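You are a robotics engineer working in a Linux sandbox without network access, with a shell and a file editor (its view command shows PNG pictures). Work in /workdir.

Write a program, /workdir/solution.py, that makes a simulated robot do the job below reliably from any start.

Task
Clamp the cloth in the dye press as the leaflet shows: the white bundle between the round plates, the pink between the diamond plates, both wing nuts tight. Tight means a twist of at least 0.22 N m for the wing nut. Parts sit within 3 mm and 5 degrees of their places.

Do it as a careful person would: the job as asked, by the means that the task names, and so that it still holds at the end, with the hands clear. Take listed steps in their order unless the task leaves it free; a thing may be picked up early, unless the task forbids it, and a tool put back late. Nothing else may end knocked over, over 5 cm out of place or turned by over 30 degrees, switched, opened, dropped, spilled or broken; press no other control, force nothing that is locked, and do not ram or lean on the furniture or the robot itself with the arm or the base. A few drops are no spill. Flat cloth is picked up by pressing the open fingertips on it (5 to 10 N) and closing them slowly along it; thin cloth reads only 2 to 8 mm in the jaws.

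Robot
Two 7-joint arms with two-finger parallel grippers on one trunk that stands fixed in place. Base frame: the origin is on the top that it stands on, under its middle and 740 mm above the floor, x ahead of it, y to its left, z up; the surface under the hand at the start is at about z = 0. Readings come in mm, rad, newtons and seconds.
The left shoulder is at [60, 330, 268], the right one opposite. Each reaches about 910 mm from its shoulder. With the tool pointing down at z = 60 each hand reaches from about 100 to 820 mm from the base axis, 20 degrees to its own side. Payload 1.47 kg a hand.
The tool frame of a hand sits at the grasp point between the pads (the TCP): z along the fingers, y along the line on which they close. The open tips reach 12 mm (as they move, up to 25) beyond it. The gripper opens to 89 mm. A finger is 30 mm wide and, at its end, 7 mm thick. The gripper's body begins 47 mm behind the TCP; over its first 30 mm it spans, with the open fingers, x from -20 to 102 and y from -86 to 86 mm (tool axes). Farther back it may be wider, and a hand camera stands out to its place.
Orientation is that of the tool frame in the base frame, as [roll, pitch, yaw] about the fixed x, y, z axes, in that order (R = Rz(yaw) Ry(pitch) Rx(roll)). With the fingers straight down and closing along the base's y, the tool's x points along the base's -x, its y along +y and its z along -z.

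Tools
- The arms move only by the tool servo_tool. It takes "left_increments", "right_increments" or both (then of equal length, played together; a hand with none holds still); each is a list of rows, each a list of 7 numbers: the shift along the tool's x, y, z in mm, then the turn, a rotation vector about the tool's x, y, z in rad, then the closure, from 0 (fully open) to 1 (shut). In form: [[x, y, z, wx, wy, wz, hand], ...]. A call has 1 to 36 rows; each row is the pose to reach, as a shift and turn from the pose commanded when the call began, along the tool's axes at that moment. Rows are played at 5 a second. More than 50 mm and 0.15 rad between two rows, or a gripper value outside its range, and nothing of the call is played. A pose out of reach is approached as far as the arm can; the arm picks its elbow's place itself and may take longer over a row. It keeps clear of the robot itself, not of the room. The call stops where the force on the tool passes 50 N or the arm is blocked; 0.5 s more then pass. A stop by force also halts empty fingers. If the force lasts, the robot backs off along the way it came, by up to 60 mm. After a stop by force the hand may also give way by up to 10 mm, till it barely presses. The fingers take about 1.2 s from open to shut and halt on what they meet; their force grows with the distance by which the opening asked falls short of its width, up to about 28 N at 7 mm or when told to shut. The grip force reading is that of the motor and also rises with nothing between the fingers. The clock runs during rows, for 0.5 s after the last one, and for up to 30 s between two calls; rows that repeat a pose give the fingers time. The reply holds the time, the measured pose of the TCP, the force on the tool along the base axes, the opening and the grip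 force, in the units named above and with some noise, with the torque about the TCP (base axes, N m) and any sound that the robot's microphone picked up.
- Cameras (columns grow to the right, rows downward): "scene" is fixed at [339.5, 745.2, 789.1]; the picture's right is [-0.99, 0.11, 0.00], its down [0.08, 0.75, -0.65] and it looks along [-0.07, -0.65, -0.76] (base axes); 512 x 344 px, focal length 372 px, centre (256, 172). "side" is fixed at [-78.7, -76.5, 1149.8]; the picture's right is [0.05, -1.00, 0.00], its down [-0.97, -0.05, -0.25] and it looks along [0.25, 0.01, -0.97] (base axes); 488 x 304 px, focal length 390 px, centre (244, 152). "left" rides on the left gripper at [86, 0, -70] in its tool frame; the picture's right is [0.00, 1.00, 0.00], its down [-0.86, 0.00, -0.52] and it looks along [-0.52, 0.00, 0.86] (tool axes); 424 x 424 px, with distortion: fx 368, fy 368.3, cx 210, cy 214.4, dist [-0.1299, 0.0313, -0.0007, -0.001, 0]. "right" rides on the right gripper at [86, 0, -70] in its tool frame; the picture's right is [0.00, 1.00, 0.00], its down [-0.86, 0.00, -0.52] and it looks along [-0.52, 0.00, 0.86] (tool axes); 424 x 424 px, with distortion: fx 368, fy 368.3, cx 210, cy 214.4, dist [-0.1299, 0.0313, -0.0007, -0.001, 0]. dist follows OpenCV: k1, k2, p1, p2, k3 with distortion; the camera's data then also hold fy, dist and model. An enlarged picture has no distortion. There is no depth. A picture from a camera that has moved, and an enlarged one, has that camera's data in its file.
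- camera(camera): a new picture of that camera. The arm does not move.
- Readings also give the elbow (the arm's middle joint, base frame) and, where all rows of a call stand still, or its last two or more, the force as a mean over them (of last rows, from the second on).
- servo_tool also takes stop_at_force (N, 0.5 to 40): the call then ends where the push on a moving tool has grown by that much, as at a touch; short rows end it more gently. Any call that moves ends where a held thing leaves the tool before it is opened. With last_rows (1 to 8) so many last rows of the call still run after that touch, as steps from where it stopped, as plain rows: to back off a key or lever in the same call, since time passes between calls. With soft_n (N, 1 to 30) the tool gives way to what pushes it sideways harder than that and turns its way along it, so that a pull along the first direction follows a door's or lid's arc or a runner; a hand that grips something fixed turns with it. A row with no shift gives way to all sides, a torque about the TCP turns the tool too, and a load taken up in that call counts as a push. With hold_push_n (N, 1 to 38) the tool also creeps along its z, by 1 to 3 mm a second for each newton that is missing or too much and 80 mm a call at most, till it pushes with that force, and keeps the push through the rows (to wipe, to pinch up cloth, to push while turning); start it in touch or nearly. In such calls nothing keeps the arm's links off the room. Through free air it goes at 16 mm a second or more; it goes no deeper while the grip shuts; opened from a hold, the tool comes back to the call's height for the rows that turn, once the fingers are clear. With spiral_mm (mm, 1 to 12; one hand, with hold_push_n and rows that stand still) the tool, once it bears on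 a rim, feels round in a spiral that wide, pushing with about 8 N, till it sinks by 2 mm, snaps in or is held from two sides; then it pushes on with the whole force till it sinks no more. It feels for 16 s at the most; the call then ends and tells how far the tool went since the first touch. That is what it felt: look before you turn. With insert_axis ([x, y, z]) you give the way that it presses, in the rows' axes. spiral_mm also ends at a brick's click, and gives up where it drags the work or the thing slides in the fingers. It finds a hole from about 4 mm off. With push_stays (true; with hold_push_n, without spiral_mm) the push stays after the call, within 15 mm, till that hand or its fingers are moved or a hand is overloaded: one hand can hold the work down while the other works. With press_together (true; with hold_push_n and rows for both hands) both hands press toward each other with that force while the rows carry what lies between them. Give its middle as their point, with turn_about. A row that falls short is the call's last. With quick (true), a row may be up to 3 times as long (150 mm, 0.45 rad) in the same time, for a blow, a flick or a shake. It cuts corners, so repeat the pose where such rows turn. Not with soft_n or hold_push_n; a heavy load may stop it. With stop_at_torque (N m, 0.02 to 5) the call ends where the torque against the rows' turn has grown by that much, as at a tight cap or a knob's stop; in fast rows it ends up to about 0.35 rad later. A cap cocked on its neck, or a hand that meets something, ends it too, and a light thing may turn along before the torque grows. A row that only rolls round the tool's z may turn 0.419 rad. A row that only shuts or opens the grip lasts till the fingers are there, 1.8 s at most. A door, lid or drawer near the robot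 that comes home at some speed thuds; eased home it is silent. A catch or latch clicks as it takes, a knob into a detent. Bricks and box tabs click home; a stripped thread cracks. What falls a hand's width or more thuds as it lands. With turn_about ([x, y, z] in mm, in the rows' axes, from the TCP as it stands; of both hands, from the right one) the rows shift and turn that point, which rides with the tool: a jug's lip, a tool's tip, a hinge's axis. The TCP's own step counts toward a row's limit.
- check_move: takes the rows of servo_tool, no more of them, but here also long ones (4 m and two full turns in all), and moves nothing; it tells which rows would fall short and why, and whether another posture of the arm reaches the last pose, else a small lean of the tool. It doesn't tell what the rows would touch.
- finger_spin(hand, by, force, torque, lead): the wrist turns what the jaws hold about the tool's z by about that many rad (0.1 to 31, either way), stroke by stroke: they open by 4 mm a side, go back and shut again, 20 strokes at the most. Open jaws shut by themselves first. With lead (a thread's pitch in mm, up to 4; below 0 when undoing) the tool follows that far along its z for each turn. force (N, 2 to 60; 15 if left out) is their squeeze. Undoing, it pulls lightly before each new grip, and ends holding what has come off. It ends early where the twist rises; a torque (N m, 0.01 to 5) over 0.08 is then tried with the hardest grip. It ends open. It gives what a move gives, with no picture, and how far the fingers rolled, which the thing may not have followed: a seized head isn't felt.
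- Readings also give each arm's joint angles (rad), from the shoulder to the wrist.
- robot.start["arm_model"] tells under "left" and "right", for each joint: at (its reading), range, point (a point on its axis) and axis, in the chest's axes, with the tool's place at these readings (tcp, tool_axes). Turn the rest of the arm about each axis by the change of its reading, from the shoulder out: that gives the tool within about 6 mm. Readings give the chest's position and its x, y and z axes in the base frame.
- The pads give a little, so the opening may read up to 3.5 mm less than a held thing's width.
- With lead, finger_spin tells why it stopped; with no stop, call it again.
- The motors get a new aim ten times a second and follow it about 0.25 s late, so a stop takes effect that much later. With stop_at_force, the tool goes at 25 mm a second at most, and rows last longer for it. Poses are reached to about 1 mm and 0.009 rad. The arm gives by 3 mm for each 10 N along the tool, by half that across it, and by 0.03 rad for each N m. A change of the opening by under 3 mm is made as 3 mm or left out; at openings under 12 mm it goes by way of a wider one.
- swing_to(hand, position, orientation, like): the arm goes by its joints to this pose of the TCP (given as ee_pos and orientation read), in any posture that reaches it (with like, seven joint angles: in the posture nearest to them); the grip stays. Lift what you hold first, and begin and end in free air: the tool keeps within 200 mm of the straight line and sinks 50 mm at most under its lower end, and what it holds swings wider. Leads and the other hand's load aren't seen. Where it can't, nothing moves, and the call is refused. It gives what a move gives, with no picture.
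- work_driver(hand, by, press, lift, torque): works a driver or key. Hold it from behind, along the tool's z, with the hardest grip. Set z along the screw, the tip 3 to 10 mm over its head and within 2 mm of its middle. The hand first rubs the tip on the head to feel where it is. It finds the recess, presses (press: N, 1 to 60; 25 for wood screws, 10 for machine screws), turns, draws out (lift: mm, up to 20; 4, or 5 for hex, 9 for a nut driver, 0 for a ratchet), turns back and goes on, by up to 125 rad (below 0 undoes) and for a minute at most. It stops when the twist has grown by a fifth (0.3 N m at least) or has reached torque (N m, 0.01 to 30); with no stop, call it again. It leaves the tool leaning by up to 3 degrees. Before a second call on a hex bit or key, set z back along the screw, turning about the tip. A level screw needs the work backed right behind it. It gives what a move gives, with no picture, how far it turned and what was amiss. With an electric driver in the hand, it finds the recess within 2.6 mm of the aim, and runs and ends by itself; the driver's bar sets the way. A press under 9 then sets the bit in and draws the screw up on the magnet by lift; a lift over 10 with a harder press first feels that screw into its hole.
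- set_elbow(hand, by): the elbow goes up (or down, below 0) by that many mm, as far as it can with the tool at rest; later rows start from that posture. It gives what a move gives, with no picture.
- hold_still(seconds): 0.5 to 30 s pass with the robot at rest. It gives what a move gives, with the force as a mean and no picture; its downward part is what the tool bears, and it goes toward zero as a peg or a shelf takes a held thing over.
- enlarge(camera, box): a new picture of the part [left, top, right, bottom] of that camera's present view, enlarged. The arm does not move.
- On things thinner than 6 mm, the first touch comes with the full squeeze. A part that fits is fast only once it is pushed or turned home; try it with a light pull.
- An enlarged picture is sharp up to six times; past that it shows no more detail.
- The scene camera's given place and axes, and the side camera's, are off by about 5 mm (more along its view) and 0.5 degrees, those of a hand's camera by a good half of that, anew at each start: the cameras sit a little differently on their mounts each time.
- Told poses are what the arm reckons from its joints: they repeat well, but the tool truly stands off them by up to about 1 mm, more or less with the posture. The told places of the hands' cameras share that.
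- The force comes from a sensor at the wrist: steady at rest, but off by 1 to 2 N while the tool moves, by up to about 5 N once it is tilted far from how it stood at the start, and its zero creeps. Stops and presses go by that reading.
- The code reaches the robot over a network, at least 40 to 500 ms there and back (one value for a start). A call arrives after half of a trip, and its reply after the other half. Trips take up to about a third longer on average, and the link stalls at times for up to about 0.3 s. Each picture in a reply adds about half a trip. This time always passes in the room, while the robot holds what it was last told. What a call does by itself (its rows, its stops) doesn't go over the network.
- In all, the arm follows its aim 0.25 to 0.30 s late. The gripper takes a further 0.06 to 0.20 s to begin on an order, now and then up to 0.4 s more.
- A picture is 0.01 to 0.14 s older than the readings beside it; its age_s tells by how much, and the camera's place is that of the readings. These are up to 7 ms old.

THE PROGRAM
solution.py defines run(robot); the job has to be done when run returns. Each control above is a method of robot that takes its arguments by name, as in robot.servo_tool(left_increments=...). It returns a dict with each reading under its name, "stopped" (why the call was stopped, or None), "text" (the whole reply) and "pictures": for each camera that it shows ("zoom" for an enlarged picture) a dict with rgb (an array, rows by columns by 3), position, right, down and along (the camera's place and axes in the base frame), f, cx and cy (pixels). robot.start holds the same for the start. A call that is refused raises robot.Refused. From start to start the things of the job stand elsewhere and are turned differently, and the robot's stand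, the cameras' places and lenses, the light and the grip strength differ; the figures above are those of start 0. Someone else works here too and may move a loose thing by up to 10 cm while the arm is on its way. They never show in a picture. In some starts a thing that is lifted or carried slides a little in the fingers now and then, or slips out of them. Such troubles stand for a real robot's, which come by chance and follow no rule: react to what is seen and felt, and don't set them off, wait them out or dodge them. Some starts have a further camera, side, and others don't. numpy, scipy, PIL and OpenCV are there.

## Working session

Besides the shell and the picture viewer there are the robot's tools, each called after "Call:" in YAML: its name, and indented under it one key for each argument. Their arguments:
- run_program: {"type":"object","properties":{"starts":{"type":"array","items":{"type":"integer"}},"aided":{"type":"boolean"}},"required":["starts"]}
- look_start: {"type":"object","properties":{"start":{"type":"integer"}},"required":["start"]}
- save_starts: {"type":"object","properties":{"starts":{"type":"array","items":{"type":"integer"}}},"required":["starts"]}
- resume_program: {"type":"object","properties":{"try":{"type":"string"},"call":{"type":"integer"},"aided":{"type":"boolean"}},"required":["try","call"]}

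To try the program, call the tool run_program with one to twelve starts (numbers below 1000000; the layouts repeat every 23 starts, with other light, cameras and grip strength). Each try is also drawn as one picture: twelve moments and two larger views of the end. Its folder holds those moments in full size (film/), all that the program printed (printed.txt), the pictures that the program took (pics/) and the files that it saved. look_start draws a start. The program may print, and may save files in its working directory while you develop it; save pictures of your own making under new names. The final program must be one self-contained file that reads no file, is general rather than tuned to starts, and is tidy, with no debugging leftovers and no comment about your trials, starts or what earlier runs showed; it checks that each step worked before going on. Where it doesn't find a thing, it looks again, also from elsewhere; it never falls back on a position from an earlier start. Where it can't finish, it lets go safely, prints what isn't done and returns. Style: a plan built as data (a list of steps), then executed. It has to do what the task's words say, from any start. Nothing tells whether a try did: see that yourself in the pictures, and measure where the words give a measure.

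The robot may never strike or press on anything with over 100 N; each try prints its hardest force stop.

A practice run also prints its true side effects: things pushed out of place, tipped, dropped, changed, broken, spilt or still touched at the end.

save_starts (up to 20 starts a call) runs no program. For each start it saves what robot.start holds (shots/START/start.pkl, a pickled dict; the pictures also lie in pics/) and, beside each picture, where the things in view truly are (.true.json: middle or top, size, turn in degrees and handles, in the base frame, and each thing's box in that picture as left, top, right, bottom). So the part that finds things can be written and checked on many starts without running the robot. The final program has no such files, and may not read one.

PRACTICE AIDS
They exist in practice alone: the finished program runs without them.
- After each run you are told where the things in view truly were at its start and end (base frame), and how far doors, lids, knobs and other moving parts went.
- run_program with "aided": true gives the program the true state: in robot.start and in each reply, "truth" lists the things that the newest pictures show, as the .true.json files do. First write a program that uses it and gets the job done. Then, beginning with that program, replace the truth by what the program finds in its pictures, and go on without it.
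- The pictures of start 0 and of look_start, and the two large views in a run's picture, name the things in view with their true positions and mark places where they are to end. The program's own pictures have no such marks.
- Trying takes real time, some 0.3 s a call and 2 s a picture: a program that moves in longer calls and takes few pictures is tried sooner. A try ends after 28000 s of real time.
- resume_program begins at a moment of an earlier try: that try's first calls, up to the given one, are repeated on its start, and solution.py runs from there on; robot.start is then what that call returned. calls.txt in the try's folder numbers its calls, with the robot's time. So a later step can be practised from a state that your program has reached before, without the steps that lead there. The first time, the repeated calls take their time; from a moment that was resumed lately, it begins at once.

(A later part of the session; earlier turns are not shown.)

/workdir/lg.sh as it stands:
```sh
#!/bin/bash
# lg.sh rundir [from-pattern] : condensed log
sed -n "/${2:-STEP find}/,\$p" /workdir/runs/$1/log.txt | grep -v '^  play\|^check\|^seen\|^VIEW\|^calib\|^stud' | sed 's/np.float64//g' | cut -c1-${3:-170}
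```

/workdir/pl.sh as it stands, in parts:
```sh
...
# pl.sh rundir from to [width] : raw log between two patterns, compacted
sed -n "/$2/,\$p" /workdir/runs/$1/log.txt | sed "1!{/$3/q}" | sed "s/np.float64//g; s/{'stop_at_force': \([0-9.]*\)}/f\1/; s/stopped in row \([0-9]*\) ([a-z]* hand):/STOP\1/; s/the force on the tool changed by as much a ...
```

```bash
cd /workdir; sed -n 520,804p src/e_job.py; cat src/dev.py
```

```text
            arm.follow(between(here, near, 13.0) + between(near, far, 35.0))

    def let_go(self, arm):
        arm.held = None
        arm.set_jaws(max(arm.gap + 12, arm.opening) if arm.gap > arm.opening + 2 else arm.opening)

    def set_down(self, arm, place):
        log('SETDOWN', np.round(place, 2))  #D
        far, near, _ = approach_to(place)
        self.travel(arm, far)
        arm.move(moved(place, up=near[2] - place[2]), 30.0)
        if not (arm.feel(moved(place, up=4), 3.0, 5.0) or arm.feel(moved(place, up=-6), 2.5, 1.2)):
            arm.feel(moved(place, up=-60), 2.5, 2.0)
        thing = Thing(arm.held.kind, arm.frame @ arm.held.pose)
        self.table.loose.append(thing.settled())
        self.spots_tried.append(thing.middle)
        self.let_go(arm)
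        if not thing.kind.pivot and abs(thing.pose[2, 1]) > 0.8:
            self.tip_over(arm, thing)
        self.withdraw(arm)

    def tip_over(self, arm, thing):
        """Nudge a part that stands on its edge between the open fingers, so that it lies down."""
        arm.move(at_height(arm.pose, max(arm.pose[2], 0.75 * thing.kind.width + tip_reach(arm.gap))))
        arm.feel(moved(arm.pose, left=arm.gap / 2 + thing.kind.height + 4), 6.0)

    def fetch(self, step):
        """Get this step's part into a hand that can put it in its place. Gives the arm."""
        self.spots_tried = []
        for _ in range(12):
            self.keep_likeliest()
            if not self.table.of_kind(step.kind):
                self.search(step.kind)
            things, fitters = self.table.of_kind(step.kind), self.seats_by_arm(step)
            if not things:
                raise Trouble(f"no {step.kind.name} is to be seen")
            choice = self.direct_grip(things, fitters)
            if not fitters:
                raise Trouble("neither arm gets to the press")
            if choice is None:
                self.relay(things, fitters)
            elif self.pick(*choice):
                return choice[0]
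        raise Trouble(f"the {step.kind.name} could not be taken")

    # Putting a part on the press

    def sight(self, arm, step):
        """From just beside the part's place, see how it sits in the fingers and where the nearest stud is."""
        table, kind = self.table, step.kind
        relief = table.relief(press=False)
        seatings = self.seatings(arm, step, arm.held.pose, relief)
        asides = [(36, 0), (30, -25), (30, 25)] if kind.pivot else [(0, -36), (0, 36)]
        options = [(3 * cost + self.cost(arm, [pose], arm.gap, relief) + distance(pose, arm.pose) / 500, pose, seat)
                   for cost, seat in seatings
                   for pose in (moved(at_height(seat, TRAVEL_HEIGHT), *aside) for aside in asides)]
        for pose, seat in cheapest(options):
            if self.can_visit(arm, [pose, at_height(seat, TRAVEL_HEIGHT), seat]):
                break
        else:
            raise Trouble(f"the {kind.name} can't be brought to the press like this")
        self.travel(arm, pose)
        camera = apply(arm.frame, CAMERA_PLACE)
        stud = table.studs()[(step.stud + 1) // 2] if step.stud else min(table.studs(), key=lambda s: distance(s, camera))
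        close_up = np.vstack([around(stud, 14), around(apply(arm.frame, arm.held.middle), 20)])
        view = arm.look(close_up if kind.pivot else None)
        frame = view.carrier
        along = 0.01 if kind.pivot else 5.0
        pose, _ = fit([view], kind, frame @ arm.held.pose, (along, 2, 5, 0, 0, 0.1), 8.0, frame[:3, :3])
        pose, support = fit([view], kind, pose, (along, 2, 5, 0, 0.01 * along, 0.1), 3.0, frame[:3, :3])
        _h = np.linalg.inv(frame) @ pose; log('INHAND', kind.name, np.round(_h[:3, 3], 2), 'change', np.round(_h[:3, 3] - arm.held.pose[:3, 3], 2), np.round(Rotation.from_matrix(_h[:3, :3] @ arm.held.pose[:3, :3].T).as_rotvec(), 3), round(support, 2), np.round(likeness(view, kind, pose), 2)); draw(view, 'held', apply(pose, kind.shape.points))  #D
        if support < 0.4:
            raise Trouble(f"the {kind.name} does not sit in the fingers as it should")
        arm.held.pose = np.linalg.inv(frame) @ pose
        tip = find_stud(view, stud, 4.0)
        if tip is None or distance(tip, stud) > 2.5:
            return None
        table.press = shift(*(tip - stud)) @ table.press
        yaws = np.arange(0, 2 * PI, PI / 8 if kind.pivot else PI)
        poses = [hand_pose(table.press @ step.seat @ turn("z", yaw) @ np.linalg.inv(arm.held.pose)) for yaw in yaws]
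        return min(poses, key=lambda pose: abs(wrap(pose[3] - arm.pose[3])))

    def lower(self, arm, step, seat):
        """Lower the held part to its place; False if it doesn't get there."""
        kind = step.kind
        entry = seat[2] + (STUD_TOP - step.level if kind.holes else 8)
        arm.move(at_height(seat, arm.pose[2]), 15.0)
        arm.move(at_height(seat, entry + 4), 10.0 if kind.holes else 25.0)
        arm.trim(at_height(seat, entry + 4))
        seat = at_height(arm.pose, seat[2])
        if kind.holes and arm.feel(at_height(seat, entry - 6), 4.0, 1.2) and kind.pivot and arm.frame[2, 3] > entry - 3:
            log('BLOCKED', round(arm.frame[2, 3] - entry, 2))  #D
            arm.feel_round()
            seat = at_height(arm.pose, seat[2])
        for _ in range(2):
            if kind.holes and arm.frame[2, 3] > entry - 3:
                break
            any(arm.feel(moved(seat, up=z), 4.0, pace) for z, pace in ((4, 5.0), (-5, 1.2)) if seat[2] + z < arm.pose[2] - 1)
            log('LOWER', step.title, 'left', round(arm.frame[2, 3] - seat[2], 2), 'entry', round(arm.frame[2, 3] - entry, 2))  #D
            if kind.pivot or arm.frame[2, 3] < seat[2] + 3:
                return True
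        log('NOT IN', round(arm.frame[2, 3] - entry, 2))  #D
        arm.move(at_height(arm.pose, TRAVEL_HEIGHT), 8.0)
        return False

    def place(self, arm, step):
        for ahead, yaw in SEATING_TRIES:
            seat = self.sight(arm, step)
            if seat is not None and self.lower(arm, step, moved(seat, ahead=ahead, yaw=yaw)):
                self.let_go(arm)
                return self.withdraw(arm)
            self.measure_press(arm)
        raise Trouble(f"the {step.kind.name} does not go onto the press")

    def seen_on_press(self, view, step):
        """The step's part as it is seen at its level on the press, with a pose relative to the press, or None."""
        kind, press, best = step.kind, self.table.press, None
        if kind is WASHER:
            return Thing(kind, step.seat) if washer_shows(view, press @ step.seat) else None
        seat = self.table.stacked[step].pose if step in self.table.stacked else step.seat
        for yaw in np.arange(0, PI, PI / 12 if kind is NUT else PI):
            pose, support = fit([view], kind, press @ seat @ turn("z", yaw), search=3 if kind.holes else 6)
            if not kind.holes:
                pose = centred_on_edges(view, kind, pose, 5.0)
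            core = (view.silhouette(kind.shape, pose) > 0) & (view.hidden == 0)
            score = support + view.colours[kind.colour][core].sum() / max(core.sum(), 1)
            if best is None or score > best.score:
                best = Thing(kind, np.linalg.inv(press) @ pose, score)
        _o = np.linalg.inv(step.seat) @ best.pose; log('INPLACE', step.title, np.round(_o[:3, 3], 2), round(np.degrees(wrap(heading(_o), PI)), 1), round(best.score, 2)); draw(view, 'placed', apply(press, best.points))  #D
        return best if best.score > 1.2 else None

    def sits_well(self, part, step):
        near = distance(part.middle, step.seat[:3, 3]) < (3.0 if step.kind.holes else 1.8)
        return near and (step.kind.holes == 1 or abs(wrap(heading(part.pose), PI)) < 0.045)

    def inspect(self, step):
        """Look whether the step's part sits in its place, and bring the stack up to date."""
        table = self.table
        table.stacked.pop(step, None)
        self.done.discard(step)
        part = self.seen_on_press(self.measure_press(self.working), step)
        if part and self.sits_well(part, step):
            table.stacked[step] = part
            self.done.add(step)
        elif part and not step.kind.holes:
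            table.loose.append(Thing(step.kind, table.press @ part.pose))
        return step in self.done

    def fit_part(self, step):
        for thing in [thing for thing in self.table.loose if not thing.on_mat and not fitting_grips(thing)]:
            self.relay([thing])
        if step in self.table.stacked and self.inspect(step):
            return
        self.place(self.fetch(step), step)
        if not self.inspect(step):
            raise Trouble(f"the {step.kind.name} does not sit in its place")

    # Tightening

    def reach_nut(self, side):
        """Bring the open fingers round a wing nut. Gives the nut, the pose where strokes begin, and their length."""
        table, fitted = self.table, NUT_STEPS[side]
        stud = apply(table.press, fitted.seat[:3, 3])
        for arm, yaw, stroke in cheapest(self.sweeps(stud, table.relief(press=False))):
            self.use(arm)
            high = np.array([*stud[:2], TRAVEL_HEIGHT, yaw, 0.0])
            low = at_height(high, NUT_SEAT + NUT_GRIP)
            if self.can_visit(arm, [high, low, moved(low, yaw=-stroke / 2), moved(low, yaw=-stroke)]):
                break
        else:
            raise Trouble("neither hand can turn the wing nut")
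        arm.opening = SPIN_OPENING
        nut = self.seen_on_press(self.measure_press(arm), fitted)
        if nut is None:
            del table.stacked[fitted]
            self.done -= {step for step in PLAN if step.kind is NUT and step.stud == side}
            raise Trouble("the wing nut is not on its stud")
        table.stacked[fitted] = nut
        start = arm.unwound(np.array([*apply(table.press @ nut.pose, [0, 0, NUT_GRIP]), yaw, 0.0]))
        first = moved(start, yaw=-((start[3] - heading(table.press @ nut.pose)) % stroke))
        self.travel(arm, at_height(first, TRAVEL_HEIGHT))
        if arm.feel(first, 4.0, 5.0):
            raise Trouble("the fingers met something above the wing nut")
        arm.trim(first)
        start[:2] = arm.pose[:2]
        return nut, start, stroke

    def turn_nut(self, arm, nut, last_yaw, torque):
        """Turn the nut until the hand has this yaw, gently once it bears. True if it takes the torque before that."""
        idle = arm.reading("moment")[2]
        arm.set_jaws(0.0)
        if not NUT.width - 4 < arm.gap < NUT.length + 3:
            raise Trouble("the fingers missed the wing nut")
        pose, shares, reached = moved(arm.pose, up=-0.9), [0.0], False
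        free = nut.pose[2, 3] - THREAD_PITCH * (pose[3] - last_yaw) / (2 * PI) > NUT_SEAT
        angle = PI if free else 0.025
        while not reached and pose[3] > last_yaw + 0.01 and len(shares) < 60:
            goal = moved(pose, yaw=-min(angle, pose[3] - last_yaw))
            stop = arm.play([pose] + between(pose, goal, 1.0, max(angle / 11, 0.03)), stop_at_torque=TIGHT_TORQUE)
            turned, pose = arm.pose[3] - pose[3], arm.pose
            nut.pose = nut.pose @ flat_pose(0, 0, turned, THREAD_PITCH * turned / (2 * PI))
            nut.pose[2, 3] = max(nut.pose[2, 3], NUT_SEAT - 0.5)
            twist = 0.85 * TIGHT_TORQUE if stop else arm.reading("moment")[2] - idle
            shares.append(twist / torque)
            reached = not stop and (min(shares[-2:]) > 1 or min(shares[-7:]) > 0.84)
            angle = min(3 * angle, np.interp(twist, (0.08, 0.15, 0.25, TIGHT_TORQUE), (0.7, 0.2, 0.06, 0.02)))
            angle = 0.025 if stop else angle
            log('TORQUE', round(nut.pose[2, 3], 2), round(pose[3], 2), round(twist, 2), arm.reading('ft_force'), arm.gap, bool(stop), extra(arm.reply))  #D
        arm.set_jaws(SPIN_OPENING)
        return reached

    def screw(self, step):
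        """Turn a wing nut stroke by stroke: down to its washer, or until it takes the torque if the step names one."""
        nut, start, stroke = self.reach_nut(step.stud)
        arm = self.working
        for _ in range(round(MOST_TURNS * 2 * PI / stroke)):
            reached = self.turn_nut(arm, nut, start[3] - stroke, step.torque or SNUG_TORQUE)
            if reached and nut.pose[2, 3] > step.level + 2.5:
                raise Trouble("the wing nut binds before it is down")
            if reached or not step.torque and nut.pose[2, 3] < step.level + 0.5:
                return self.withdraw(arm)
            arm.follow(between(arm.pose, at_height(start, arm.pose[2]), 1.0, 0.4)
                       + [at_height(start, nut.pose[2, 3] + NUT_GRIP)])
        raise Trouble("the wing nut does not get tight")

    # Running the plan

    def free_the_hand(self):
        """Put down what the working hand holds, and draw it back."""
        arm = self.working
        if not arm.held:
            self.let_go(arm)
        self.withdraw(arm)
        if arm.held:
            for place in islice(self.handy_places(arm, arm.held, arm.pose[4], self.table.relief()), 0, 30, 3):
                if self.can_visit(arm, approach_to(place)):
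                    return self.set_down(arm, place)
            raise Trouble(f"there is no place to put the {arm.held.kind.name} down")

    def take_stock(self, step):
        """After a mishap, find what is missing. A bundle on top of the stack has to be checked again."""
        self.free_the_hand()
        if step.action == "fit_part" and (step in self.table.stacked or not self.inspect(step)):
            self.done -= {top for top in list(self.table.stacked)[-1:] if not top.kind.holes}
            visited = []
            for place in self.mishaps[::-1] + [self.table.press[:3, 3]]:
                if self.missing() and all(distance(place, other) > 90 for other in visited):
                    self.look_round(place)
                    visited.append(place)
        self.mishaps = []

    def carry_out(self, plan):
        """Do the steps in their order, trying each several times. Gives the steps that are left undone."""
        failures = dict.fromkeys(plan, 0)
        while (left := [step for step in plan if step not in self.done]) and failures[left[0]] < ATTEMPTS:
            step = left[0]
            try:
                log('STEP', step.title, len(self.mishaps), max(a.reply['clock'] for a in self.arms), round(time.process_time()), time.strftime('%X')); checkpoint(self)  #D
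                if self.mishaps:
                    self.take_stock(step)
                else:
                    getattr(self, step.action)(step)
                    self.done.add(step)
            except (Trouble, self.robot.Refused) as trouble:
                log('TROUBLE', trouble)  #D
                print(f"{step.title}: {trouble}")
                failures[step] += 1
                if self.working:
                    self.mishaps.append(self.working.frame[:3, 3])
        return left

    def give_up(self):
        for action in (self.free_the_hand, self.park) if self.working else ():
            try:
                action()
            except (Trouble, self.robot.Refused) as trouble:
                print(f"giving up: {trouble}")


def run(robot):
    job = Job(robot)
    left = job.carry_out(PLAN)
    if left:
        job.give_up()
        print("Not done: " + "; ".join(step.title for step in left))
import pickle, time
np.set_printoptions(suppress=True, linewidth=250)
_n=[0,0]
def log(*a):
    with open('log.txt','a') as f: print(*a,file=f)
def keep(arm,picture,view):
    _n[0]+=1; view.n=_n[0]
    pic=dict(picture); pic['rgb']=cv2.imencode('.png',np.asarray(pic['rgb']))[1].tobytes()
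    pickle.dump(dict(side=arm.side,pic=pic,frame=arm.frame,gap=arm.gap,mount=arm.camera.mount,told=arm.camera.told_mount,mat=list(arm.camera.mat_colours),truth=arm.reply.get('truth')),open('v%03d.pkl'%_n[0],'wb'))
    log('VIEW',_n[0],arm.side,arm.reply['clock'])
def draw(view,name,points):
    im=cv2.resize(np.clip(view.rgb,0,255).astype(np.uint8)[...,::-1],None,fx=2,fy=2,interpolation=cv2.INTER_CUBIC)
    for u,v in view.project(points):
        if abs(u)<3000 and abs(v)<3000: cv2.circle(im,(int(round(2*u+.5)),int(round(2*v+.5))),1,(0,0,255) if name=='stud' else (255,255,0),-1)
    _n[1]+=1
    cv2.imwrite('d%03d_%03d_%s.jpg'%(getattr(view,'n',0),_n[1],name.replace(' ','_')),im)


import io, zlib, base64
_KINDS=[BASE,ROUND,DIAMOND,WHITE,PINK,BAR,WASHER,NUT]
def checkpoint(job):
    class P(pickle.Pickler):
        def persistent_id(s,o):
            if isinstance(o,Kind): return ('kind',o.name)
            if isinstance(o,Step): return ('step',o.title)
            if o is job.robot: return ('robot',0)
            if isinstance(o,type) and o.__name__ in globals() and globals()[o.__name__] is o and o.__module__==Job.__module__: return ('class',o.__name__)
            if isinstance(o,np.ndarray) and o.dtype==np.float32 and o.shape[:2]==(424,424): return ('reply',0)
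            if isinstance(o,dict) and 'clock' in o: return ('reply',0)
    b=io.BytesIO(); P(b,2).dump(job)
    open('state_%.1f.z'%max(a.reply['clock'] for a in job.arms),'wb').write(zlib.compress(b.getvalue(),1))
def restore(robot,blob):
    class U(pickle.Unpickler):
        def persistent_load(s,p):
            t,n=p
            if t=='kind': return next(k for k in _KINDS if k.name==n)
            if t=='step': return next((k for k in PLAN if k.title==n),None)
            return robot if t=='robot' else globals()[n] if t=='class' else robot.start
    return U(io.BytesIO(zlib.decompress(blob))).load()
def extra(reply):
    return ' | '.join(l for l in reply['text'].splitlines() if not l.startswith(('clock','left_','right_','chest','stopped in row','left joints','right joints')))[:200]
```

```bash
cd /workdir; cat src/c_arm.py src/d_bench.py
```

```text
# ------------------------------------------------------------------------------------------ moving

def between(start, goal, step, turn_step=0.13):
    """Evenly spaced hand poses after start, up to goal."""
    change = goal - start
    count = max(np.linalg.norm(change[:3]) / step, np.linalg.norm(change[3:]) / turn_step, 1.0)
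    return list(np.linspace(start, goal, int(np.ceil(count)) + 1)[1:])


class Arm:
    """One arm, its gripper and its camera."""

    def __init__(self, robot, side):
        self.robot, self.side, self.shoulder = robot, side, SHOULDERS[side]
        self.outward = np.sign(self.shoulder[1])
        self.reply = robot.start
        self.aim = self.frame
        self.opening = self.gap
        self.held = None
        self.other = None
        mount = np.linalg.inv(self.frame) @ camera_frame(robot.start["pictures"][side])
        mount[:3, 3] = CAMERA_PLACE
        self.camera = Camera(mount)
        self.lens = View(robot.start["pictures"][side], self.camera)

    def reading(self, name):
        return np.array(self.reply[f"{self.side}_{name}"], float)

    @property
    def gap(self):
        return float(self.reading("finger_gap"))

    @property
    def frame(self):
        frame = shift(*self.reading("ee_pos"))
        frame[:3, :3] = Rotation.from_euler("xyz", self.reading("orientation")).as_matrix()
        return frame

    @property
    def pose(self):
        """The pose last asked for, with its yaw counted the way the wrist is wound."""
        pose = hand_pose(self.aim)
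        wound = self.bearing(pose) + PI + self.outward * self.reading("joint angles")[6]
        pose[3] = wound + wrap(pose[3] - wound)
        return pose

    def wrist(self, pose):
        """Where the wrist stands for this pose, and how far its last joint is wound from the middle."""
        frame = hand_frame(pose)
        x, y, _ = apply(np.linalg.inv(frame), self.shoulder)
        wind = np.arctan2(-y, -x)
        return apply(frame, [-76 * np.cos(wind), -76 * np.sin(wind), -247]), wind

    def bearing(self, pose):
        return np.arctan2(pose[1] - self.shoulder[1], pose[0] - self.shoulder[0])

    def unwound(self, pose):
        """The same pose, with its yaw counted so that the wrist stays within its range."""
        wound = self.bearing(pose) + PI + self.wrist(pose)[1]
        return moved(pose, yaw=wound + wrap(pose[3] - wound) - pose[3])

    def strain(self, pose):
        """0 for an easy pose, more near the arm's limits, infinite beyond them."""
        wrist, wind = self.wrist(pose)
        stretch = np.linalg.norm(wrist - self.shoulder)
        berth = min(distance(pose, self.other.shoulder), distance(wrist, self.other.shoulder),
                    distance(moved(pose, ahead=-CAMERA_PLACE[0]), self.other.shoulder) + 35)
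        if not 148 < stretch < 640 or abs(wind) > 3.0 or distance(wrist, self.shoulder) < 85 or berth < 165:
            return np.inf
        excesses = (185 - stretch) / 30, (stretch - 580) / 40, (abs(wind) - 2.3) * 3, (205 - berth) / 10
        return sum(max(0, excess) for excess in excesses)

    def route(self, start, goal, level):
        """Poses that lead up to a level, across in a curve round the arm's own foot, and down to the goal."""
        goal = self.unwound(goal)
        first, last = at_height(start, max(level, start[2])), at_height(goal, max(level, goal[2]))
        nearest = min(260.0, distance(first, self.shoulder), distance(last, self.shoulder))
        corners = [start, first]
        if abs(self.bearing(first) - self.bearing(last)) > 2.0:
            corners.append(np.r_[self.shoulder[:2] + [280, 0], (first[2:] + last[2:]) / 2])
        for pose in between(corners[-1], last, 80.0, 0.39):
            out = pose[:2] - self.shoulder[:2]
            corners.append(np.r_[self.shoulder[:2] + out * max(1.0, nearest / np.linalg.norm(out)), pose[2:]])
        corners.append(goal)
        legs = [between(a, b, 42.0) for a, b in zip(corners, corners[1:]) if not np.allclose(a, b)]
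        return sum(legs, []) or [goal]

    def rows(self, poses):
        rows, last = [], np.zeros(3)
        for pose in poses:
            change = np.linalg.inv(self.aim) @ hand_frame(pose)
            vector = Rotation.from_matrix(change[:3, :3]).as_rotvec()
            other_way = vector * (1 - 2 * PI / max(np.linalg.norm(vector), 1e-9))
            last = min(vector, other_way, key=lambda v: np.linalg.norm(v - last))
            rows.append([*change[:3, 3].tolist(), *last.tolist(), float(np.clip(1 - self.opening / FULL_GAP, 0, 1))])
        return rows

    def can_follow(self, *legs):
        """Ask the robot whether the arm gets along these lists of poses without meeting itself."""
        stride = sum(map(len, legs)) // (36 - len(legs)) + 1
        poses = [pose for leg in legs for pose in leg[::-stride][::-1]]
        try:
            answer = self.robot.check_move(**{f"{self.side}_increments": self.rows(poses)})
        except self.robot.Refused as refusal:
            log('check refused', refusal)  #D
            return False
        log('check', self.side, np.round(poses[-1], 2), answer['text'][:150])  #D
        return "fall short" not in answer["text"]

    def play(self, poses, **options):
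        """Follow the poses, one a row. Gives the reason if the robot stopped on the way."""
        while poses:
            rows = np.array(self.rows(poses[:36]))
            turns = np.linalg.norm(np.diff(rows[:, 3:6], axis=0), axis=1)
            tilted = np.linalg.norm(rows[1:, 3:5], axis=1) > 0.1
            count = 1 + int(np.argmax(np.r_[tilted & (turns > 0.148), True]))
            self.reply = self.robot.servo_tool(**{f"{self.side}_increments": rows[:count].tolist()}, **options)
            self.aim = hand_frame(poses[count - 1])
            log('  play', self.side[0], self.reply['clock'], count, np.round(poses[count - 1], 2), 'err', np.round(self.frame[:3, 3] - self.aim[:3, 3], 1), 'F', self.reading('ft_force'), 'M', self.reading('moment'), 'gap', self.gap, 'q7', self.reading('joint angles')[6], options or '', (self.reply['stopped'] or '')[:90], extra(self.reply))  #D
            stop = self.reply["stopped"]
            slack = 4 + 0.015 * np.linalg.norm(rows[count - 1, :3]) + 0.4 * np.linalg.norm(self.reading("ft_force"))
            if not stop and not self.within(slack):
                self.reply = self.robot.hold_still(seconds=1.0)
                stop = None if self.within(slack) else "it fell short"
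            if stop or "hold_push_n" in options:
                self.other.reply = self.reply
                self.aim, self.other.aim = self.frame, self.other.frame
            self.check_hold()
            if stop:
                return stop
            poses = poses[count:]
        return None

    def within(self, slack):
        """Whether the hand is this near its aim; a turn counts as it would 100 mm from the TCP."""
        miss = np.linalg.inv(self.aim) @ self.frame
        return max(np.linalg.norm(miss[:3, 3]), 100 * Rotation.from_matrix(miss[:3, :3]).magnitude()) < slack

    def check_hold(self):
        if self.held and (self.gap < min(self.opening + 1.5, 60) or "left the tool" in (self.reply["stopped"] or "")):
            kind, self.held = self.held.kind, None
            raise Trouble(f"the {kind.name} slipped out of the fingers")

    def follow(self, poses):
        stop = self.play(poses)
        if stop:
            raise Trouble(f"the {self.side} arm was stopped: {stop}")

    def line_to(self, goal, step):
        start = self.pose
        return between(start, moved(goal, yaw=start[3] + wrap(goal[3] - start[3]) - goal[3]), step)

    def move(self, goal, step=25.0):
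        self.follow(self.line_to(goal, step))

    def feel(self, goal, force, step=2.0):
        """Go straight toward the goal; True if something was touched on the way."""
        return self.play(self.line_to(goal, step), stop_at_force=force) is not None

    def set_jaws(self, opening):
        self.opening = min(opening, FULL_GAP)
        self.play([self.pose])

    def feel_round(self):
        """Press the held part on a stud's tip and circle until the hole takes it."""
        self.play([self.pose] * 3, hold_push_n=5.0, spiral_mm=4.0)
        log('SPIRAL', self.reply['stopped'], extra(self.reply))  #D

    def rest(self):
        self.reply = self.robot.hold_still(seconds=0.5)
        self.check_hold()

    def trim(self, goal):
        """In free air, take out what the hand still misses of the goal."""
        for _ in range(3):
            self.rest()
            miss = goal - hand_pose(self.frame)
            miss[3] = wrap(miss[3])
            if np.hypot(miss[0], miss[1]) < 0.3 and abs(miss[3]) < 0.004:
                return
            self.move(self.pose + miss * [0.8, 0.8, 0, 0.8, 0])

    def look(self, points=None):
        """A view from the hand's camera, enlarged round the given points if there are any."""
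        self.rest()
        if not self.within(1.6):
            self.aim = self.frame
        if points is None:
            picture = self.robot.camera(camera=self.side)["pictures"][self.side]
        else:
            pixels = self.lens.project(apply(np.linalg.inv(self.frame), points))
            limits = np.array(self.lens.size[::-1])
            size = int(np.clip(np.ptp(pixels, axis=0).max(), 72, limits.min()))
            left, top = np.clip((pixels.min(0) + pixels.max(0) - size) / 2, 0, limits - size).astype(int).tolist()
            picture = self.robot.enlarge(camera=self.side, box=[left, top, left + size, top + size])["pictures"]["zoom"]
        view = View(picture, self.camera, self.frame, self.gap)
        if points is None and len(self.camera.grid_sightings) < 10:
            self.camera.calibrate(view)
        keep(self, picture, view)  #D
        return view


# --------------------------------------------------------------------------------------- the table

HAND_BOXES = [
    ((-28, 28), (-50, 50), (-140, -50)),    # housing
    ((-34, 34), (-34, 34), (-290, -140)),   # wrist
    ((74, 105), (-19, 19), (-99, -70)),     # camera
    ((40, 70), (0, 0), (-115, -100)),       # its strut
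    ((-60, -40), (-16, 16), (-121, -82)),   # plug
]


@lru_cache(maxsize=None)
def hand_model(gap):
    """Points all over the fingers, points all over the rest of the hand, and boxes that enclose them."""
    steps = np.linspace((gap / 2 + 16, tip_reach(gap) - 45), (min(gap / 2 + 47, 86), -55), 4)[1:]
    body = HAND_BOXES + [((-10, 10), (side * (y - 15), side * y), (-68, z + 3)) for y, z in steps for side in (-1, 1)]
    fingers = finger_boxes(gap, -1) + finger_boxes(gap, 1)
    return (np.vstack([box_points(*box, 11) for box in fingers]), np.vstack([box_points(*box, 23) for box in body]),
            np.sort(fingers + body, axis=2))


class Relief:
    """The heights of what stands on the table, and points along the studs, to keep a hand clear of them."""

    def __init__(self, chart, heights, studs, kept_free):
        self.chart, self.heights, self.studs = chart, heights, studs
        self.widened = cv2.dilate(heights, disc(2))
        self.room = cv2.distanceTransform((heights + kept_free <= 0).astype(np.uint8), cv2.DIST_L2, 3) * chart.cell

    def height_at(self, points):
        return self.chart.read(self.heights, points)

    def room_at(self, points):
        return self.chart.read(self.room, points)

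    def clear(self, arm, pose, gap, held=None):
        """Whether the hand, and what it holds, is clear of everything at this pose."""
        frame = hand_frame(pose)
        fingers, body, boxes = hand_model(round(gap))
        if held:
            body = np.vstack([body, held.points[::5]])
            boxes = np.vstack([boxes, [np.c_[held.points.min(0), held.points.max(0)]]])
        studs = apply(np.linalg.inv(frame), self.studs)[:, None]
        fingers, body = apply(frame, fingers), np.vstack([apply(frame, body), arm.wrist(pose)[0] - [0, 0, 70]])
        return not (((studs > boxes[..., 0] - 6) & (studs < boxes[..., 1] + 6)).all(2).any()
                    or (fingers[:, 2] < self.height_at(fingers) + 0.5).any()
                    or (body[:, 2] < self.chart.read(self.widened, body) + 3).any())


def studs_of(press, z=STUD_TOP):
    return apply(press, [(-STUD_OFFSET, 0, z), (STUD_OFFSET, 0, z)])


def towed(press, index, angle, length):
    """The poses that the press goes through when it is pulled by one stud, at this angle to its length."""
    sign, poses = 2 * index - 1, [press]
    step = sign * 5 * (press @ turn("z", angle))[:3, 0]
    for _ in range(round(length / 5)):
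        studs = studs_of(poses[-1])
        lead = studs[index] + step
        dx, dy, _ = sign * (lead - studs[1 - index])
        poses.append(flat_pose(*lead[:2], np.arctan2(dy, dx)) @ shift(-sign * STUD_OFFSET))
    return poses


def covers(press, thing):
    """Whether the press's base, standing like this, would come too near a loose part."""
    points = apply(np.linalg.inv(press), thing.points)
    return bool((abs(points[:, :2]) < (BASE.length / 2 + 10, BASE.width / 2 + 7)).all(1).any())


class Table:
    """What is known of the table: the loose parts, the press with its stack, and what is in the way."""

    def __init__(self):
        self.chart = Chart(4)
        self.bare = np.zeros(self.chart.size, np.uint8)
        self.leaflet = None
        self.press = None
        self.home = None        # where the press stood at first
        self.kept_free = []     # poses of the press that no part may be put in the way of
        self.loose = []
        self.stacked = {}       # for each step, its part with a pose relative to the press

    def studs(self, z=STUD_TOP):
        return studs_of(self.press, z)

    def press_parts(self):
        studs = [Thing(STUD, shift(*foot)) for foot in self.studs(0.0)]
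        stack = [Thing(part.kind, self.press @ part.pose) for part in self.stacked.values()]
        return [Thing(BASE, self.press), *studs, *stack]

    def things(self):
        return self.press_parts() + self.loose

    def of_kind(self, kind):
        return [thing for thing in self.loose if thing.kind is kind]

    def note_bare(self, view):
        mat = cv2.morphologyEx(view.colours["mat"], cv2.MORPH_CLOSE, disc(1))
        self.bare |= sample(cv2.morphologyEx(mat, cv2.MORPH_OPEN, disc(3)), view.project(self.chart.points(0.0)))

    def note_parts(self, view, kinds, trust=1.0):
        """Add the parts that a view shows to the loose ones, and give them."""
        ignore = np.zeros(view.size, np.uint8)
        for part in self.press_parts():
            ignore |= view.silhouette(part.kind.shape, part.pose)
        seen = [thing for kind in kinds for thing in detect(view, kind, cv2.dilate(ignore, disc(3)))]
        for thing in seen:
            log('seen', thing.kind.name, np.round(thing.middle, 1), round(np.degrees(heading(thing.pose)), 1), thing.upright, round(thing.score, 2))  #D
            thing.score *= trust
            same = [other for other in self.loose
                    if other.kind is thing.kind and distance(other.middle, thing.middle) < 0.9 * thing.kind.width]
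            if trust >= 1 or all(other.score < thing.score for other in same):
                self.loose = [other for other in self.loose if other not in same] + [thing]
        return seen

    def forget(self, thing):
        self.loose = [other for other in self.loose if other is not thing]

    def relief(self, without=(), press=True):
        chart = self.chart
        depth, width, height = LEAFLET_SIZE
        x, y, _ = np.moveaxis(apply(np.linalg.inv(self.leaflet), chart.points(0.0)), 2, 0)
        heights = np.where((x > -4) & (abs(y) < width / 2 + 10), np.minimum(x * height / depth, height) + 12, 0)
        known = (x > -30) & (abs(y) < width / 2 + 30)
        columns = [(shoulder, 66, 16) for shoulder in SHOULDERS.values()]
        columns += [(shoulder, 46, 340) for shoulder in SHOULDERS.values()]
        columns += [((0, 0), 48, 80), ((-10, 0), 18, 600), ((-70, 0), 48, 600)]
        heights[(abs(chart.xy) < (73, 26)).all(2)] = POST_TOP
        for place, radius, top in columns:
            away = np.linalg.norm(chart.xy - place[:2], axis=2)
            heights = np.maximum(heights, top * (away < radius))
            known |= away < radius + 70
        for thing in self.things() if press else self.loose:
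            footprint = chart.footprint(thing.kind.shape, thing.pose)
            self.bare |= cv2.dilate(footprint, disc(3))
            if thing not in without:
                tops = np.zeros(chart.size, np.float32)
                np.maximum.at(tops, chart.cells(thing.points), thing.points[:, 2])
                tops = cv2.dilate(tops, disc(thing.kind.width / 2 / chart.cell + 1))
                heights = np.maximum(heights, footprint * tops)
        clutter = cv2.morphologyEx(((self.bare == 0) & ~known).astype(np.uint8), cv2.MORPH_OPEN, disc(6))
        studs = np.vstack([self.studs(z) for z in np.arange(STUD_TOP, BASE_TOP, -10)]) if press else np.zeros((0, 3))
        kept_free = sum(chart.footprint(BASE.shape, pose) for pose in self.kept_free)
        return Relief(chart, np.maximum(heights, clutter * CLUTTER_HEIGHT).astype(np.float32), studs, kept_free)


# ------------------------------------------------------------------------------------------- grips

ENDS, SIDES, FACES = range(3)
TILT_TO_TAKE, TILT_TO_STAND = 0.95, -0.42
BETWEEN_STUDS = -4.0    # grips this far toward the camera leave both studs clear of the hand


@dataclass(frozen=True)
class Grip:
    """A way to take a part: the hand's rough yaw, its tilt, how far ahead of the middle, and by what."""
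    yaw: float
    tilt: float = 0.0
    ahead: float = 0.0
    by: int = SIDES
    rise: float = 0.0

    def section(self, thing):
        """The yaw of the hand, and the part's points between the pads, ahead and to the left of its middle."""
        yaw = self.yaw
        if thing.kind is not WASHER or abs(thing.pose[2, 2]) < 0.7:
            yaw += wrap(grip_yaws(thing, self.by)[0] - yaw, PI)
        points = apply(turn("z", -yaw) @ shift(*-thing.middle[:2]), thing.points)
        return yaw, points[abs(points[:, 0] - self.ahead) < PAD_HALF_WIDTH + 5]

    def width(self, thing):
        return float(np.ptp(self.section(thing)[1][:, 1]))

    def opening(self, thing):
        return min(self.width(thing) + 13, FULL_GAP)

    def pose(self, thing):
        kind, (yaw, points) = thing.kind, self.section(thing)
        pivot = (kind.pivot - kind.height / 2) * thing.pose[:2, 2] @ [np.cos(yaw), np.sin(yaw)] if kind.pivot else 0.0
        heights = points[abs(points[:, 0] - self.ahead) < (20 if kind.pivot else 4), 2]
        z = max(heights.min(), heights.max() - 30, 0.0) + (1.5 if kind.holes else 3.0) + self.rise
        past_corner = 2 / np.tan(2 * self.tilt) if self.tilt else 0.0
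        lowest = moved(np.array([*thing.middle[:2], z, yaw, self.tilt]), ahead=self.ahead + pivot + past_corner,
                       left=(points[:, 1].min() + points[:, 1].max()) / 2)
        corner = shift(-np.sign(self.tilt) * PAD_HALF_WIDTH, 0, tip_reach(min(np.ptp(points[:, 1]), FULL_GAP)))
        return hand_pose(hand_frame(lowest) @ np.linalg.inv(corner))


def grip_yaws(thing, by=SIDES):
    """The yaws at which the jaws close along one of a part's axes; none if that is too steep."""
    axis = thing.pose[:3, by]
    if thing.kind is WASHER and by != FACES:
        if abs(thing.pose[2, 2]) >= 0.7:
            return np.arange(0, 2 * PI, PI / 8)
        axis = np.cross(thing.pose[:3, 2], [0, 0, 1])
    return np.arctan2(axis[1], axis[0]) + np.array([PI / 2, -PI / 2]) if abs(axis[2]) < 0.75 else []


def fitting_grips(thing):
    """Grips with which a part can go straight onto the press."""
    ahead = 0.0 if thing.kind.pivot else BETWEEN_STUDS
    ready = thing.upright and (thing.on_mat or not thing.kind.holes)
    return [Grip(yaw, ahead=ahead) for yaw in grip_yaws(thing)] if ready else []


def righting_grips(thing):
    """Grips with which a small part that lies on its side can be stood up."""
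    toward_top = np.arctan2(thing.pose[1, 2], thing.pose[0, 2])
    yaws = [toward_top] if thing.kind is NUT else [toward_top, toward_top + PI]
    return [Grip(yaw, TILT_TO_TAKE, by=ENDS) for yaw in yaws] if thing.on_mat and not thing.upright else []


def shifting_grips(thing):
    """All grips that will do to move a part to a handier place."""
    kind = thing.kind
    ways = [ENDS, SIDES, FACES] if kind is NUT else [SIDES, FACES]
    offsets = [0.0] if kind.pivot else [0.0, -52.0, 52.0] if kind.holes else [0.0, -22.0, 22.0]
    level = np.hypot(*thing.pose[:2, 0])
    tilts = [0.0, 0.25, -0.25, 0.45, -0.45, 0.62, 0.8]
    rises = [0.0] if thing.on_mat else [0.0, 2.5]
    return [Grip(yaw, tilt, ahead * level, by, rise) for by in ways
            for yaw, tilt, ahead, rise in product(grip_yaws(thing, by), tilts, offsets, rises)]


def approach_to(pose):
    """The poses from which a hand looks at a part, from afar and from near, and the one where it grips."""
    rise = max(TRAVEL_HEIGHT - pose[2], 0.0)
    return [at_height(backed_off(pose, min(90, rise)), pose[2] + rise), backed_off(pose, min(38, rise)), pose]
```

```bash
cd /workdir; ./lg.sh 021_start9 "STEP put on the first" 150 | head -70; echo ------; ./lg.sh 021_start3 "STEP find" 150 | grep -n "TROUBLE\|STEP\|PICK\|gripped" | head -90
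```

```text
STEP put on the first wing nut 0 706.8 38 17:07:33
PICK right wing nut [278. -58.  10.] Grip(yaw=(3.6200378074268205), tilt=0.0, ahead=0.0, by=1, rise=0.0)
recognise wing nut [277.66 -57.45   0.  ] [0.77 0.46 0.  ] 28.5 0.79 0.88
gripped 16.1 15.6 28.2 [-0.2  0.1  0. ]
INHAND wing nut [ 0.   -0.09 26.16] change [-0.   -0.07 -0.44] [0.    0.    0.004] 0.85 [0.62 0.67]
LOWER put on the first wing nut left 0.44 entry -7.56
INPLACE put on the first wing nut [-0.45  0.17  0.  ] -44.9 1.52
INPLACE put on the second wing nut [-1.84  1.06  0.  ] 73.5 0.01
PRESS right 155.06 -10.78 114.41 135.39
INPLACE put on the first wing nut [-0.31  0.    0.  ] -45.0 1.52
STEP put on the second wing nut 0 748.5 39 17:08:38
PICK right wing nut [254.  87.   8.] Grip(yaw=(4.665820957065271), tilt=0.0, ahead=(0.0), by=2, rise=0.0)
recognise wing nut [263.73  82.26   8.  ] [-0.23  0.33  0.  ] -94.9 0.58 0.96
gripped 19.9 20.0 28.1 [-0.1  0.1  0. ]
SETDOWN [300.   -40.    26.6    3.14   0.  ]
PICK left wing nut [301. -39.   8.] Grip(yaw=(1.5758316613108503), tilt=0.95, ahead=0.0, by=0, rise=0.0)
recognise wing nut [304.45 -48.8    8.  ] [-0.37  0.36  0.  ] -179.9 0.75 0.93
gripped 11.3 37.9 27.9 [-2.4  4.7 13.9]
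TROUBLE the fingers missed the wing nut
STEP put on the second wing nut 1 801.6 41 17:10:09
INPLACE put on the first wing nut [0.53 0.54 0.  ] -44.8 1.71
INPLACE put on the second wing nut [0. 0. 0.] 30.0 0.0
PRESS left 155.49 -10.93 114.59 136.42
INPLACE put on the second wing nut [0. 0. 0.] 30.0 0.0
  hunt wing nut [312.  -38.6   8. ] [ 90. -18. 152.] 0.87 True
  hunt wing nut [312.  -38.6   8. ] [ 90. -18. 152.] 0.87 True
  hunt wing nut [312.  -38.6   8. ] [ 90. -18. 152.] 0.87 True
  hunt wing nut [312.  -38.6   8. ] [ 90. -18. 152.] 0.87 True
STEP put on the second wing nut 0 834.7 46 17:10:57
PICK left wing nut [312. -39.   8.] Grip(yaw=(1.0807999049207517), tilt=0.95, ahead=0.0, by=0, rise=0.0)
recognise wing nut [307.26 -47.28   8.  ] [-0.06  0.33  0.  ] 151.6 0.83 0.93
gripped 25.2 37.9 27.7 [-3.4  2.6 12.1]
TROUBLE the fingers missed the wing nut
STEP put on the second wing nut 1 857.9 47 17:11:25
INPLACE put on the first wing nut [ 0.88 -0.26  0.  ] -47.6 1.37
INPLACE put on the second wing nut [0. 0. 0.] 0.0 0.0
PRESS left 155.63 -11.66 114.52 136.32
INPLACE put on the second wing nut [-0.  0.  0.] 0.0 0.0
  hunt wing nut [318.9 -41.7   8. ] [ 90. -18. 126.] 0.86 True
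  hunt wing nut [319.3 -41.8   8. ] [ 90. -18. 126.] 0.86 True
  hunt wing nut [319.3 -42.    8. ] [ 90. -18. 127.] 0.86 True
  hunt wing nut [318.9 -41.7   8. ] [ 90. -18. 126.] 0.86 True
STEP put on the second wing nut 0 890.3 53 17:12:13
PICK left wing nut [319. -42.   8.] Grip(yaw=(0.6281040711075603), tilt=0.95, ahead=0.0, by=0, rise=0.0)
recognise wing nut [311.14 -47.62   8.  ] [0.17 0.21 0.  ] 125.6 0.81 0.93
gripped 11.5 37.9 27.7 [1.3 4.4 9.9]
TROUBLE the fingers missed the wing nut
STEP put on the second wing nut 1 914.6 54 17:12:43
INPLACE put on the first wing nut [-0.12 -0.32  0.  ] -43.9 1.48
INPLACE put on the second wing nut [-0.  0.  0.] 0.0 0.0
PRESS left 155.49 -11.62 114.35 135.95
INPLACE put on the second wing nut [-0.  0.  0.] 0.0 0.0
  hunt wing nut [322.9 -52.6   8. ] [ 90. -18. 103.] 0.87 True
  hunt wing nut [322.8 -52.6   8. ] [ 90. -18. 103.] 0.87 True
  hunt wing nut [322.7 -52.5   8. ] [ 90. -18. 103.] 0.87 True
  hunt wing nut [322.9 -52.6   8. ] [ 90. -18. 103.] 0.87 True
STEP put on the second wing nut 0 946.0 60 17:13:27
PICK left wing nut [323. -53.   8.] Grip(yaw=(1.7955575349621764), tilt=0.0, ahead=(0.0), by=2, rise=0.0)
recognise wing nut [314.13 -54.73   8.  ] [0.73 0.   0.  ] 103.0 0.68 0.96
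gripped 19.9 20.0 27.8 [0.5 0.5 1.1]
SETDOWN [260.    40.    26.6    2.09   0.  ]
PICK left wing nut [258.  40.   8.] Grip(yaw=(0.5223243715152686), tilt=0.95, ahead=0.0, by=0, rise=0.0)
recognise wing nut [249.96  34.78   8.  ] [0.48 0.18 0.  ] 120.0 0.77 0.93
gripped 25.2 37.9 27.7 [-6.5  5.7 20.8]
TROUBLE the fingers missed the wing nut
------
1:STEP find the press and room to work round it 0 63.9 15 16:51:02
4:STEP first round plate 0 81.6 15 16:51:22
5:PICK right round plate [295. 215.   4.] Grip(yaw=(-1.5698696776775067), tilt=0.0, ahead=-4.0, by=1, rise=0.0)
7:gripped 24.1 51.7 28.0 [ 0.4 -0.4  4.2]
8:TROUBLE the fingers missed the round plate
9:STEP first round plate 1 96.9 17 16:51:43
16:STEP first round plate 0 128.4 19 16:52:18
17:PICK right round plate [294. 286.   4.] Grip(yaw=(-1.5613916895606366), tilt=0.0, ahead=-4.0, by=1, rise=0.0)
19:gripped 51.9 51.7 26.7 [0.5 0.6 0. ]
24:STEP white bundle 0 170.5 21 16:53:19
25:PICK left white bundle [379. 351.   9.] Grip(yaw=(3.1309992647169147), tilt=0.0, ahead=-4.0, by=1, rise=0.0)
27:gripped 53.9 53.4 22.8 [0.2 0.  0.3]
32:STEP second round plate 0 215.7 22 16:54:27
33:PICK right round plate [220. 218.   5.] Grip(yaw=(-1.5437004575223905), tilt=0.0, ahead=-4.0, by=1, rise=0.0)
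35:gripped 51.9 51.7 27.2 [ 0.7  0.2 -0.3]
40:STEP first diamond plate 0 265.1 24 16:55:49
41:PICK right diamond plate [ 393. -135.    4.] Grip(yaw=(-1.569701381861337), tilt=0.0, ahead=-4.0, by=1, rise=0.0)
43:gripped 53.9 53.7 27.3 [ 0.8 -0.3 -0.1]
48:STEP pink bundle 0 304.8 25 16:56:57
49:PICK right pink bundle [ 386. -430.    9.] Grip(yaw=(1.5678246930014814), tilt=0.0, ahead=-4.0, by=1, rise=0.0)
51:gripped 53.9 53.4 23.5 [ 0.9 -0.2 -0.1]
56:STEP second diamond plate 0 346.0 26 16:58:07
57:PICK right diamond plate [ 164. -208.    4.] Grip(yaw=(1.403007370119628), tilt=0.45, ahead=(0.0), by=1, rise=0.0)
59:gripped 53.9 53.7 27.6 [ 0.6 -0.6 -1.1]
61:PICK right diamond plate [ 340. -120.    4.] Grip(yaw=(-3.1458806845352454), tilt=0.0, ahead=-4.0, by=1, rise=0.0)
63:gripped 53.9 53.7 27.4 [ 0.8 -0.2  0.2]
68:STEP clamp bar 0 417.1 28 17:00:02
69:PICK right clamp bar [420. 208.   6.] Grip(yaw=(4.544262985341116), tilt=0.0, ahead=-4.0, by=1, rise=0.0)
71:gripped 31.9 32.0 28.3 [ 0.8 -0.6 -0.2]
76:STEP first washer 0 455.7 29 17:01:06
77:PICK right washer [431.  88.   4.] Grip(yaw=(3.9269908169872414), tilt=0.0, ahead=0.0, by=1, rise=0.0)
79:gripped 22.9 23.7 28.3 [ 0.6 -0.4 -0.6]
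84:STEP second washer 0 494.1 30 17:02:11
85:PICK left washer [130. 248.  12.] Grip(yaw=(-1.6945098903422227), tilt=0.8, ahead=(0.0), by=2, rise=0.0)
86:PICK left washer [123. 249.   4.] Grip(yaw=(0.0), tilt=0.8, ahead=(0.0), by=1, rise=0.0)
92:TROUBLE the fingers met something above the washer
93:STEP second washer 1 556.9 35 17:03:36
100:STEP second washer 0 582.8 38 17:04:11
101:PICK left washer [123. 249.   4.] Grip(yaw=(4.71238898038469), tilt=0.62, ahead=(0.0), by=1, rise=0.0)
103:gripped 22.9 23.7 28.0 [-0.1  0.1 -0.5]
105:PICK left washer [382. 199.   4.] Grip(yaw=(2.748893571891069), tilt=0.0, ahead=0.0, by=1, rise=0.0)
107:gripped 22.3 23.7 28.1 [-0.2  0.5 -0.2]
112:STEP put on the first wing nut 0 651.3 40 17:06:05
113:PICK left wing nut [338. -18.  10.] Grip(yaw=(3.6006319721752567), tilt=0.0, ahead=0.0, by=1, rise=0.0)
115:gripped 15.9 15.6 28.1 [-0.1  0.5 -0.2]
122:STEP put on the second wing nut 0 691.5 41 17:07:11
123:PICK left wing nut [347. 100.   8.] Grip(yaw=(-3.5058032639020924), tilt=0.0, ahead=(0.0), by=2, rise=0.0)
125:gripped 19.7 20.0 27.7 [ 0.3  0.2 -0.6]
127:PICK right wing nut [340. 121.   8.] Grip(yaw=(-1.5670345216935802), tilt=0.95, ahead=0.0, by=0, rise=0.0)
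129:gripped 11.3 37.9 28.1 [0.8 0.1 4.5]
130:TROUBLE the fingers missed the wing nut
131:STEP put on the second wing nut 1 738.0 43 17:08:17
140:STEP put on the second wing nut 0 771.7 47 17:09:00
141:PICK right wing nut [328. 129.   8.] Grip(yaw=(-3.6508515251557743), tilt=0.0, ahead=(0.0), by=2, rise=0.0)
143:gripped 20.0 20.0 27.8 [ 1.2 -0.7 -0.4]
145:PICK right wing nut [ 340. -120.    8.] Grip(yaw=(-1.050204574991547), tilt=0.95, ahead=0.0, by=0, rise=0.0)
147:gripped 15.1 37.9 27.9 [0.9 2.2 4.4]
148:TROUBLE the fingers missed the wing nut
149:STEP put on the second wing nut 1 819.4 49 17:10:30
158:STEP put on the second wing nut 0 852.1 55 17:11:15
159:PICK right wing nut [311. -95.   8.] Grip(yaw=(4.19453177326319), tilt=0.0, ahead=(0.0), by=2, rise=0.0)
165:gripped 19.1 20.0 27.8 [ 1.3 -0.5  0.1]
167:PICK left wing nut [ 340. -119.    8.] Grip(yaw=(1.5753536606280811), tilt=0.95, ahead=0.0, by=0, rise=0.0)
173:gripped 38.3 38.6 27.8 [0.4 1.  0.3]
175:PICK left wing nut [339. 120.  10.] Grip(yaw=(1.0471459716725189), tilt=0.0, ahead=0.0, by=1, rise=0.0)
177:PICK left wing nut [325. 126.   8.] Grip(yaw=(-3.4874830340526786), tilt=0.0, ahead=(0.0), by=0, rise=0.0)
179:TROUBLE no place to look from
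180:STEP put on the second wing nut 1 1018.6 67 17:15:15
185:TROUBLE no place to look from
```

```bash
cd /workdir; for r in runs/01[4-9]_* runs/02*; do [ -f $r/log.txt ] && awk -v r=$r '/^PICK/{p=($0 ~ /tilt=0.95/); l=$0} p&&/^recognise/{rec=$0} p&&/^  play/{pl=prev; prev=$0} p&&/^gripped/{print r, l; print "     ", $0; p=0}' $r/log.txt | sed 's/np.float64//g; s/Grip(yaw=(\([-0-9.]\{4\}\)[0-9]*), tilt=0.95.*/\1/' | paste - - | cut -c6-160; done; grep -n "NUT = \|def nut_shape\|def settled\|class Thing" -A14 src/a_head.py | head -120
```

```text
014_start4 PICK left wing nut [309.  15.   8.] 1.17	      gripped 38.3 38.6 27.1 [ 0.  -0.4 -0.9]
016_start22 PICK right wing nut [ 231. -112.    8.] 1.94	      gripped 38.4 38.6 27.9 [-0.3  0.4  0.7]
016_start22 PICK left wing nut [259. -40.   8.] -2.6	      gripped 11.2 37.9 28.2 [-0.3 -0.1  2.7]
016_start6 PICK left wing nut [319. -99.   8.] 1.04	      gripped 15.6 37.9 27.6 [ 2.5 -2.  10.4]
021_start1 PICK right wing nut [330. -92.   8.] -0.4	      gripped 38.2 38.6 23.5 [ 0.1 -0.3 -0.1]
021_start18 PICK left wing nut [ 225. -180.    8.] 0.67	      gripped 38.4 38.6 26.8 [ 0.1 -0.2  0.9]
021_start2 PICK right wing nut [348. 102.   8.] -1.5	      gripped 38.4 38.6 28.0 [-0.1 -1.1  0.7]
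021_start2 PICK right wing nut [301. -79.   8.] -0.5	      gripped 38.1 37.9 28.3 [-0.4 -0.7  1.6]
021_start23 PICK right wing nut [ 340. -120.    8.] -1.0	      gripped 38.1 37.9 26.3 [-0.1 -0.3  0.1]
021_start3 PICK right wing nut [340. 121.   8.] -1.5	      gripped 11.3 37.9 28.1 [0.8 0.1 4.5]
021_start3 PICK right wing nut [ 340. -120.    8.] -1.0	      gripped 15.1 37.9 27.9 [0.9 2.2 4.4]
021_start3 PICK left wing nut [ 340. -119.    8.] 1.57	      gripped 38.3 38.6 27.8 [0.4 1.  0.3]
021_start30 PICK left wing nut [300. 284.   8.] 0.16	      gripped 38.4 38.6 28.5 [ 1.1 -1.1  1.8]
021_start9 PICK left wing nut [301. -39.   8.] 1.57	      gripped 11.3 37.9 27.9 [-2.4  4.7 13.9]
021_start9 PICK left wing nut [312. -39.   8.] 1.08	      gripped 25.2 37.9 27.7 [-3.4  2.6 12.1]
021_start9 PICK left wing nut [319. -42.   8.] 0.62	      gripped 11.5 37.9 27.7 [1.3 4.4 9.9]
021_start9 PICK left wing nut [258.  40.   8.] 0.52	      gripped 25.2 37.9 27.7 [-6.5  5.7 20.8]
207:NUT = Kind("wing nut", "brass", NUT_SHAPE, 39, 16, 20, 1, pivot=13.5)
208-
209-
210-def on_its_side(kind, roll=0.0):
211-    """The pose of a small part that lies on its side with its pivot above the origin."""
212-    return shift(z=kind.width / 2) @ turn("x", PI / 2) @ turn("z", roll) @ shift(z=-kind.pivot)
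213-
214-
215-@dataclass(eq=False)
216:class Thing:
217-    kind: Kind
218-    pose: np.ndarray
219-    score: float = 1.0
220-
221-    @property
222-    def middle(self):
223-        return apply(self.pose, [0, 0, self.kind.height / 2])
224-
225-    @property
226-    def points(self):
227-        return apply(self.pose, self.kind.shape.points)
228-
229-    @property
230-    def upright(self):
--
238:    def settled(self):
239-        """How it is likely to lie once it is let go on the mat."""
240-        pose = turn("z", heading(self.pose))
241-        if self.kind.pivot and abs(self.pose[2, 2]) < 0.05:
242-            pose = turn("z", np.arctan2(self.pose[0, 2], -self.pose[1, 2])) @ on_its_side(self.kind)
243-        return Thing(self.kind, shift(*(self.middle - Thing(self.kind, pose).middle)[:2]) @ pose)
244-
245-
```

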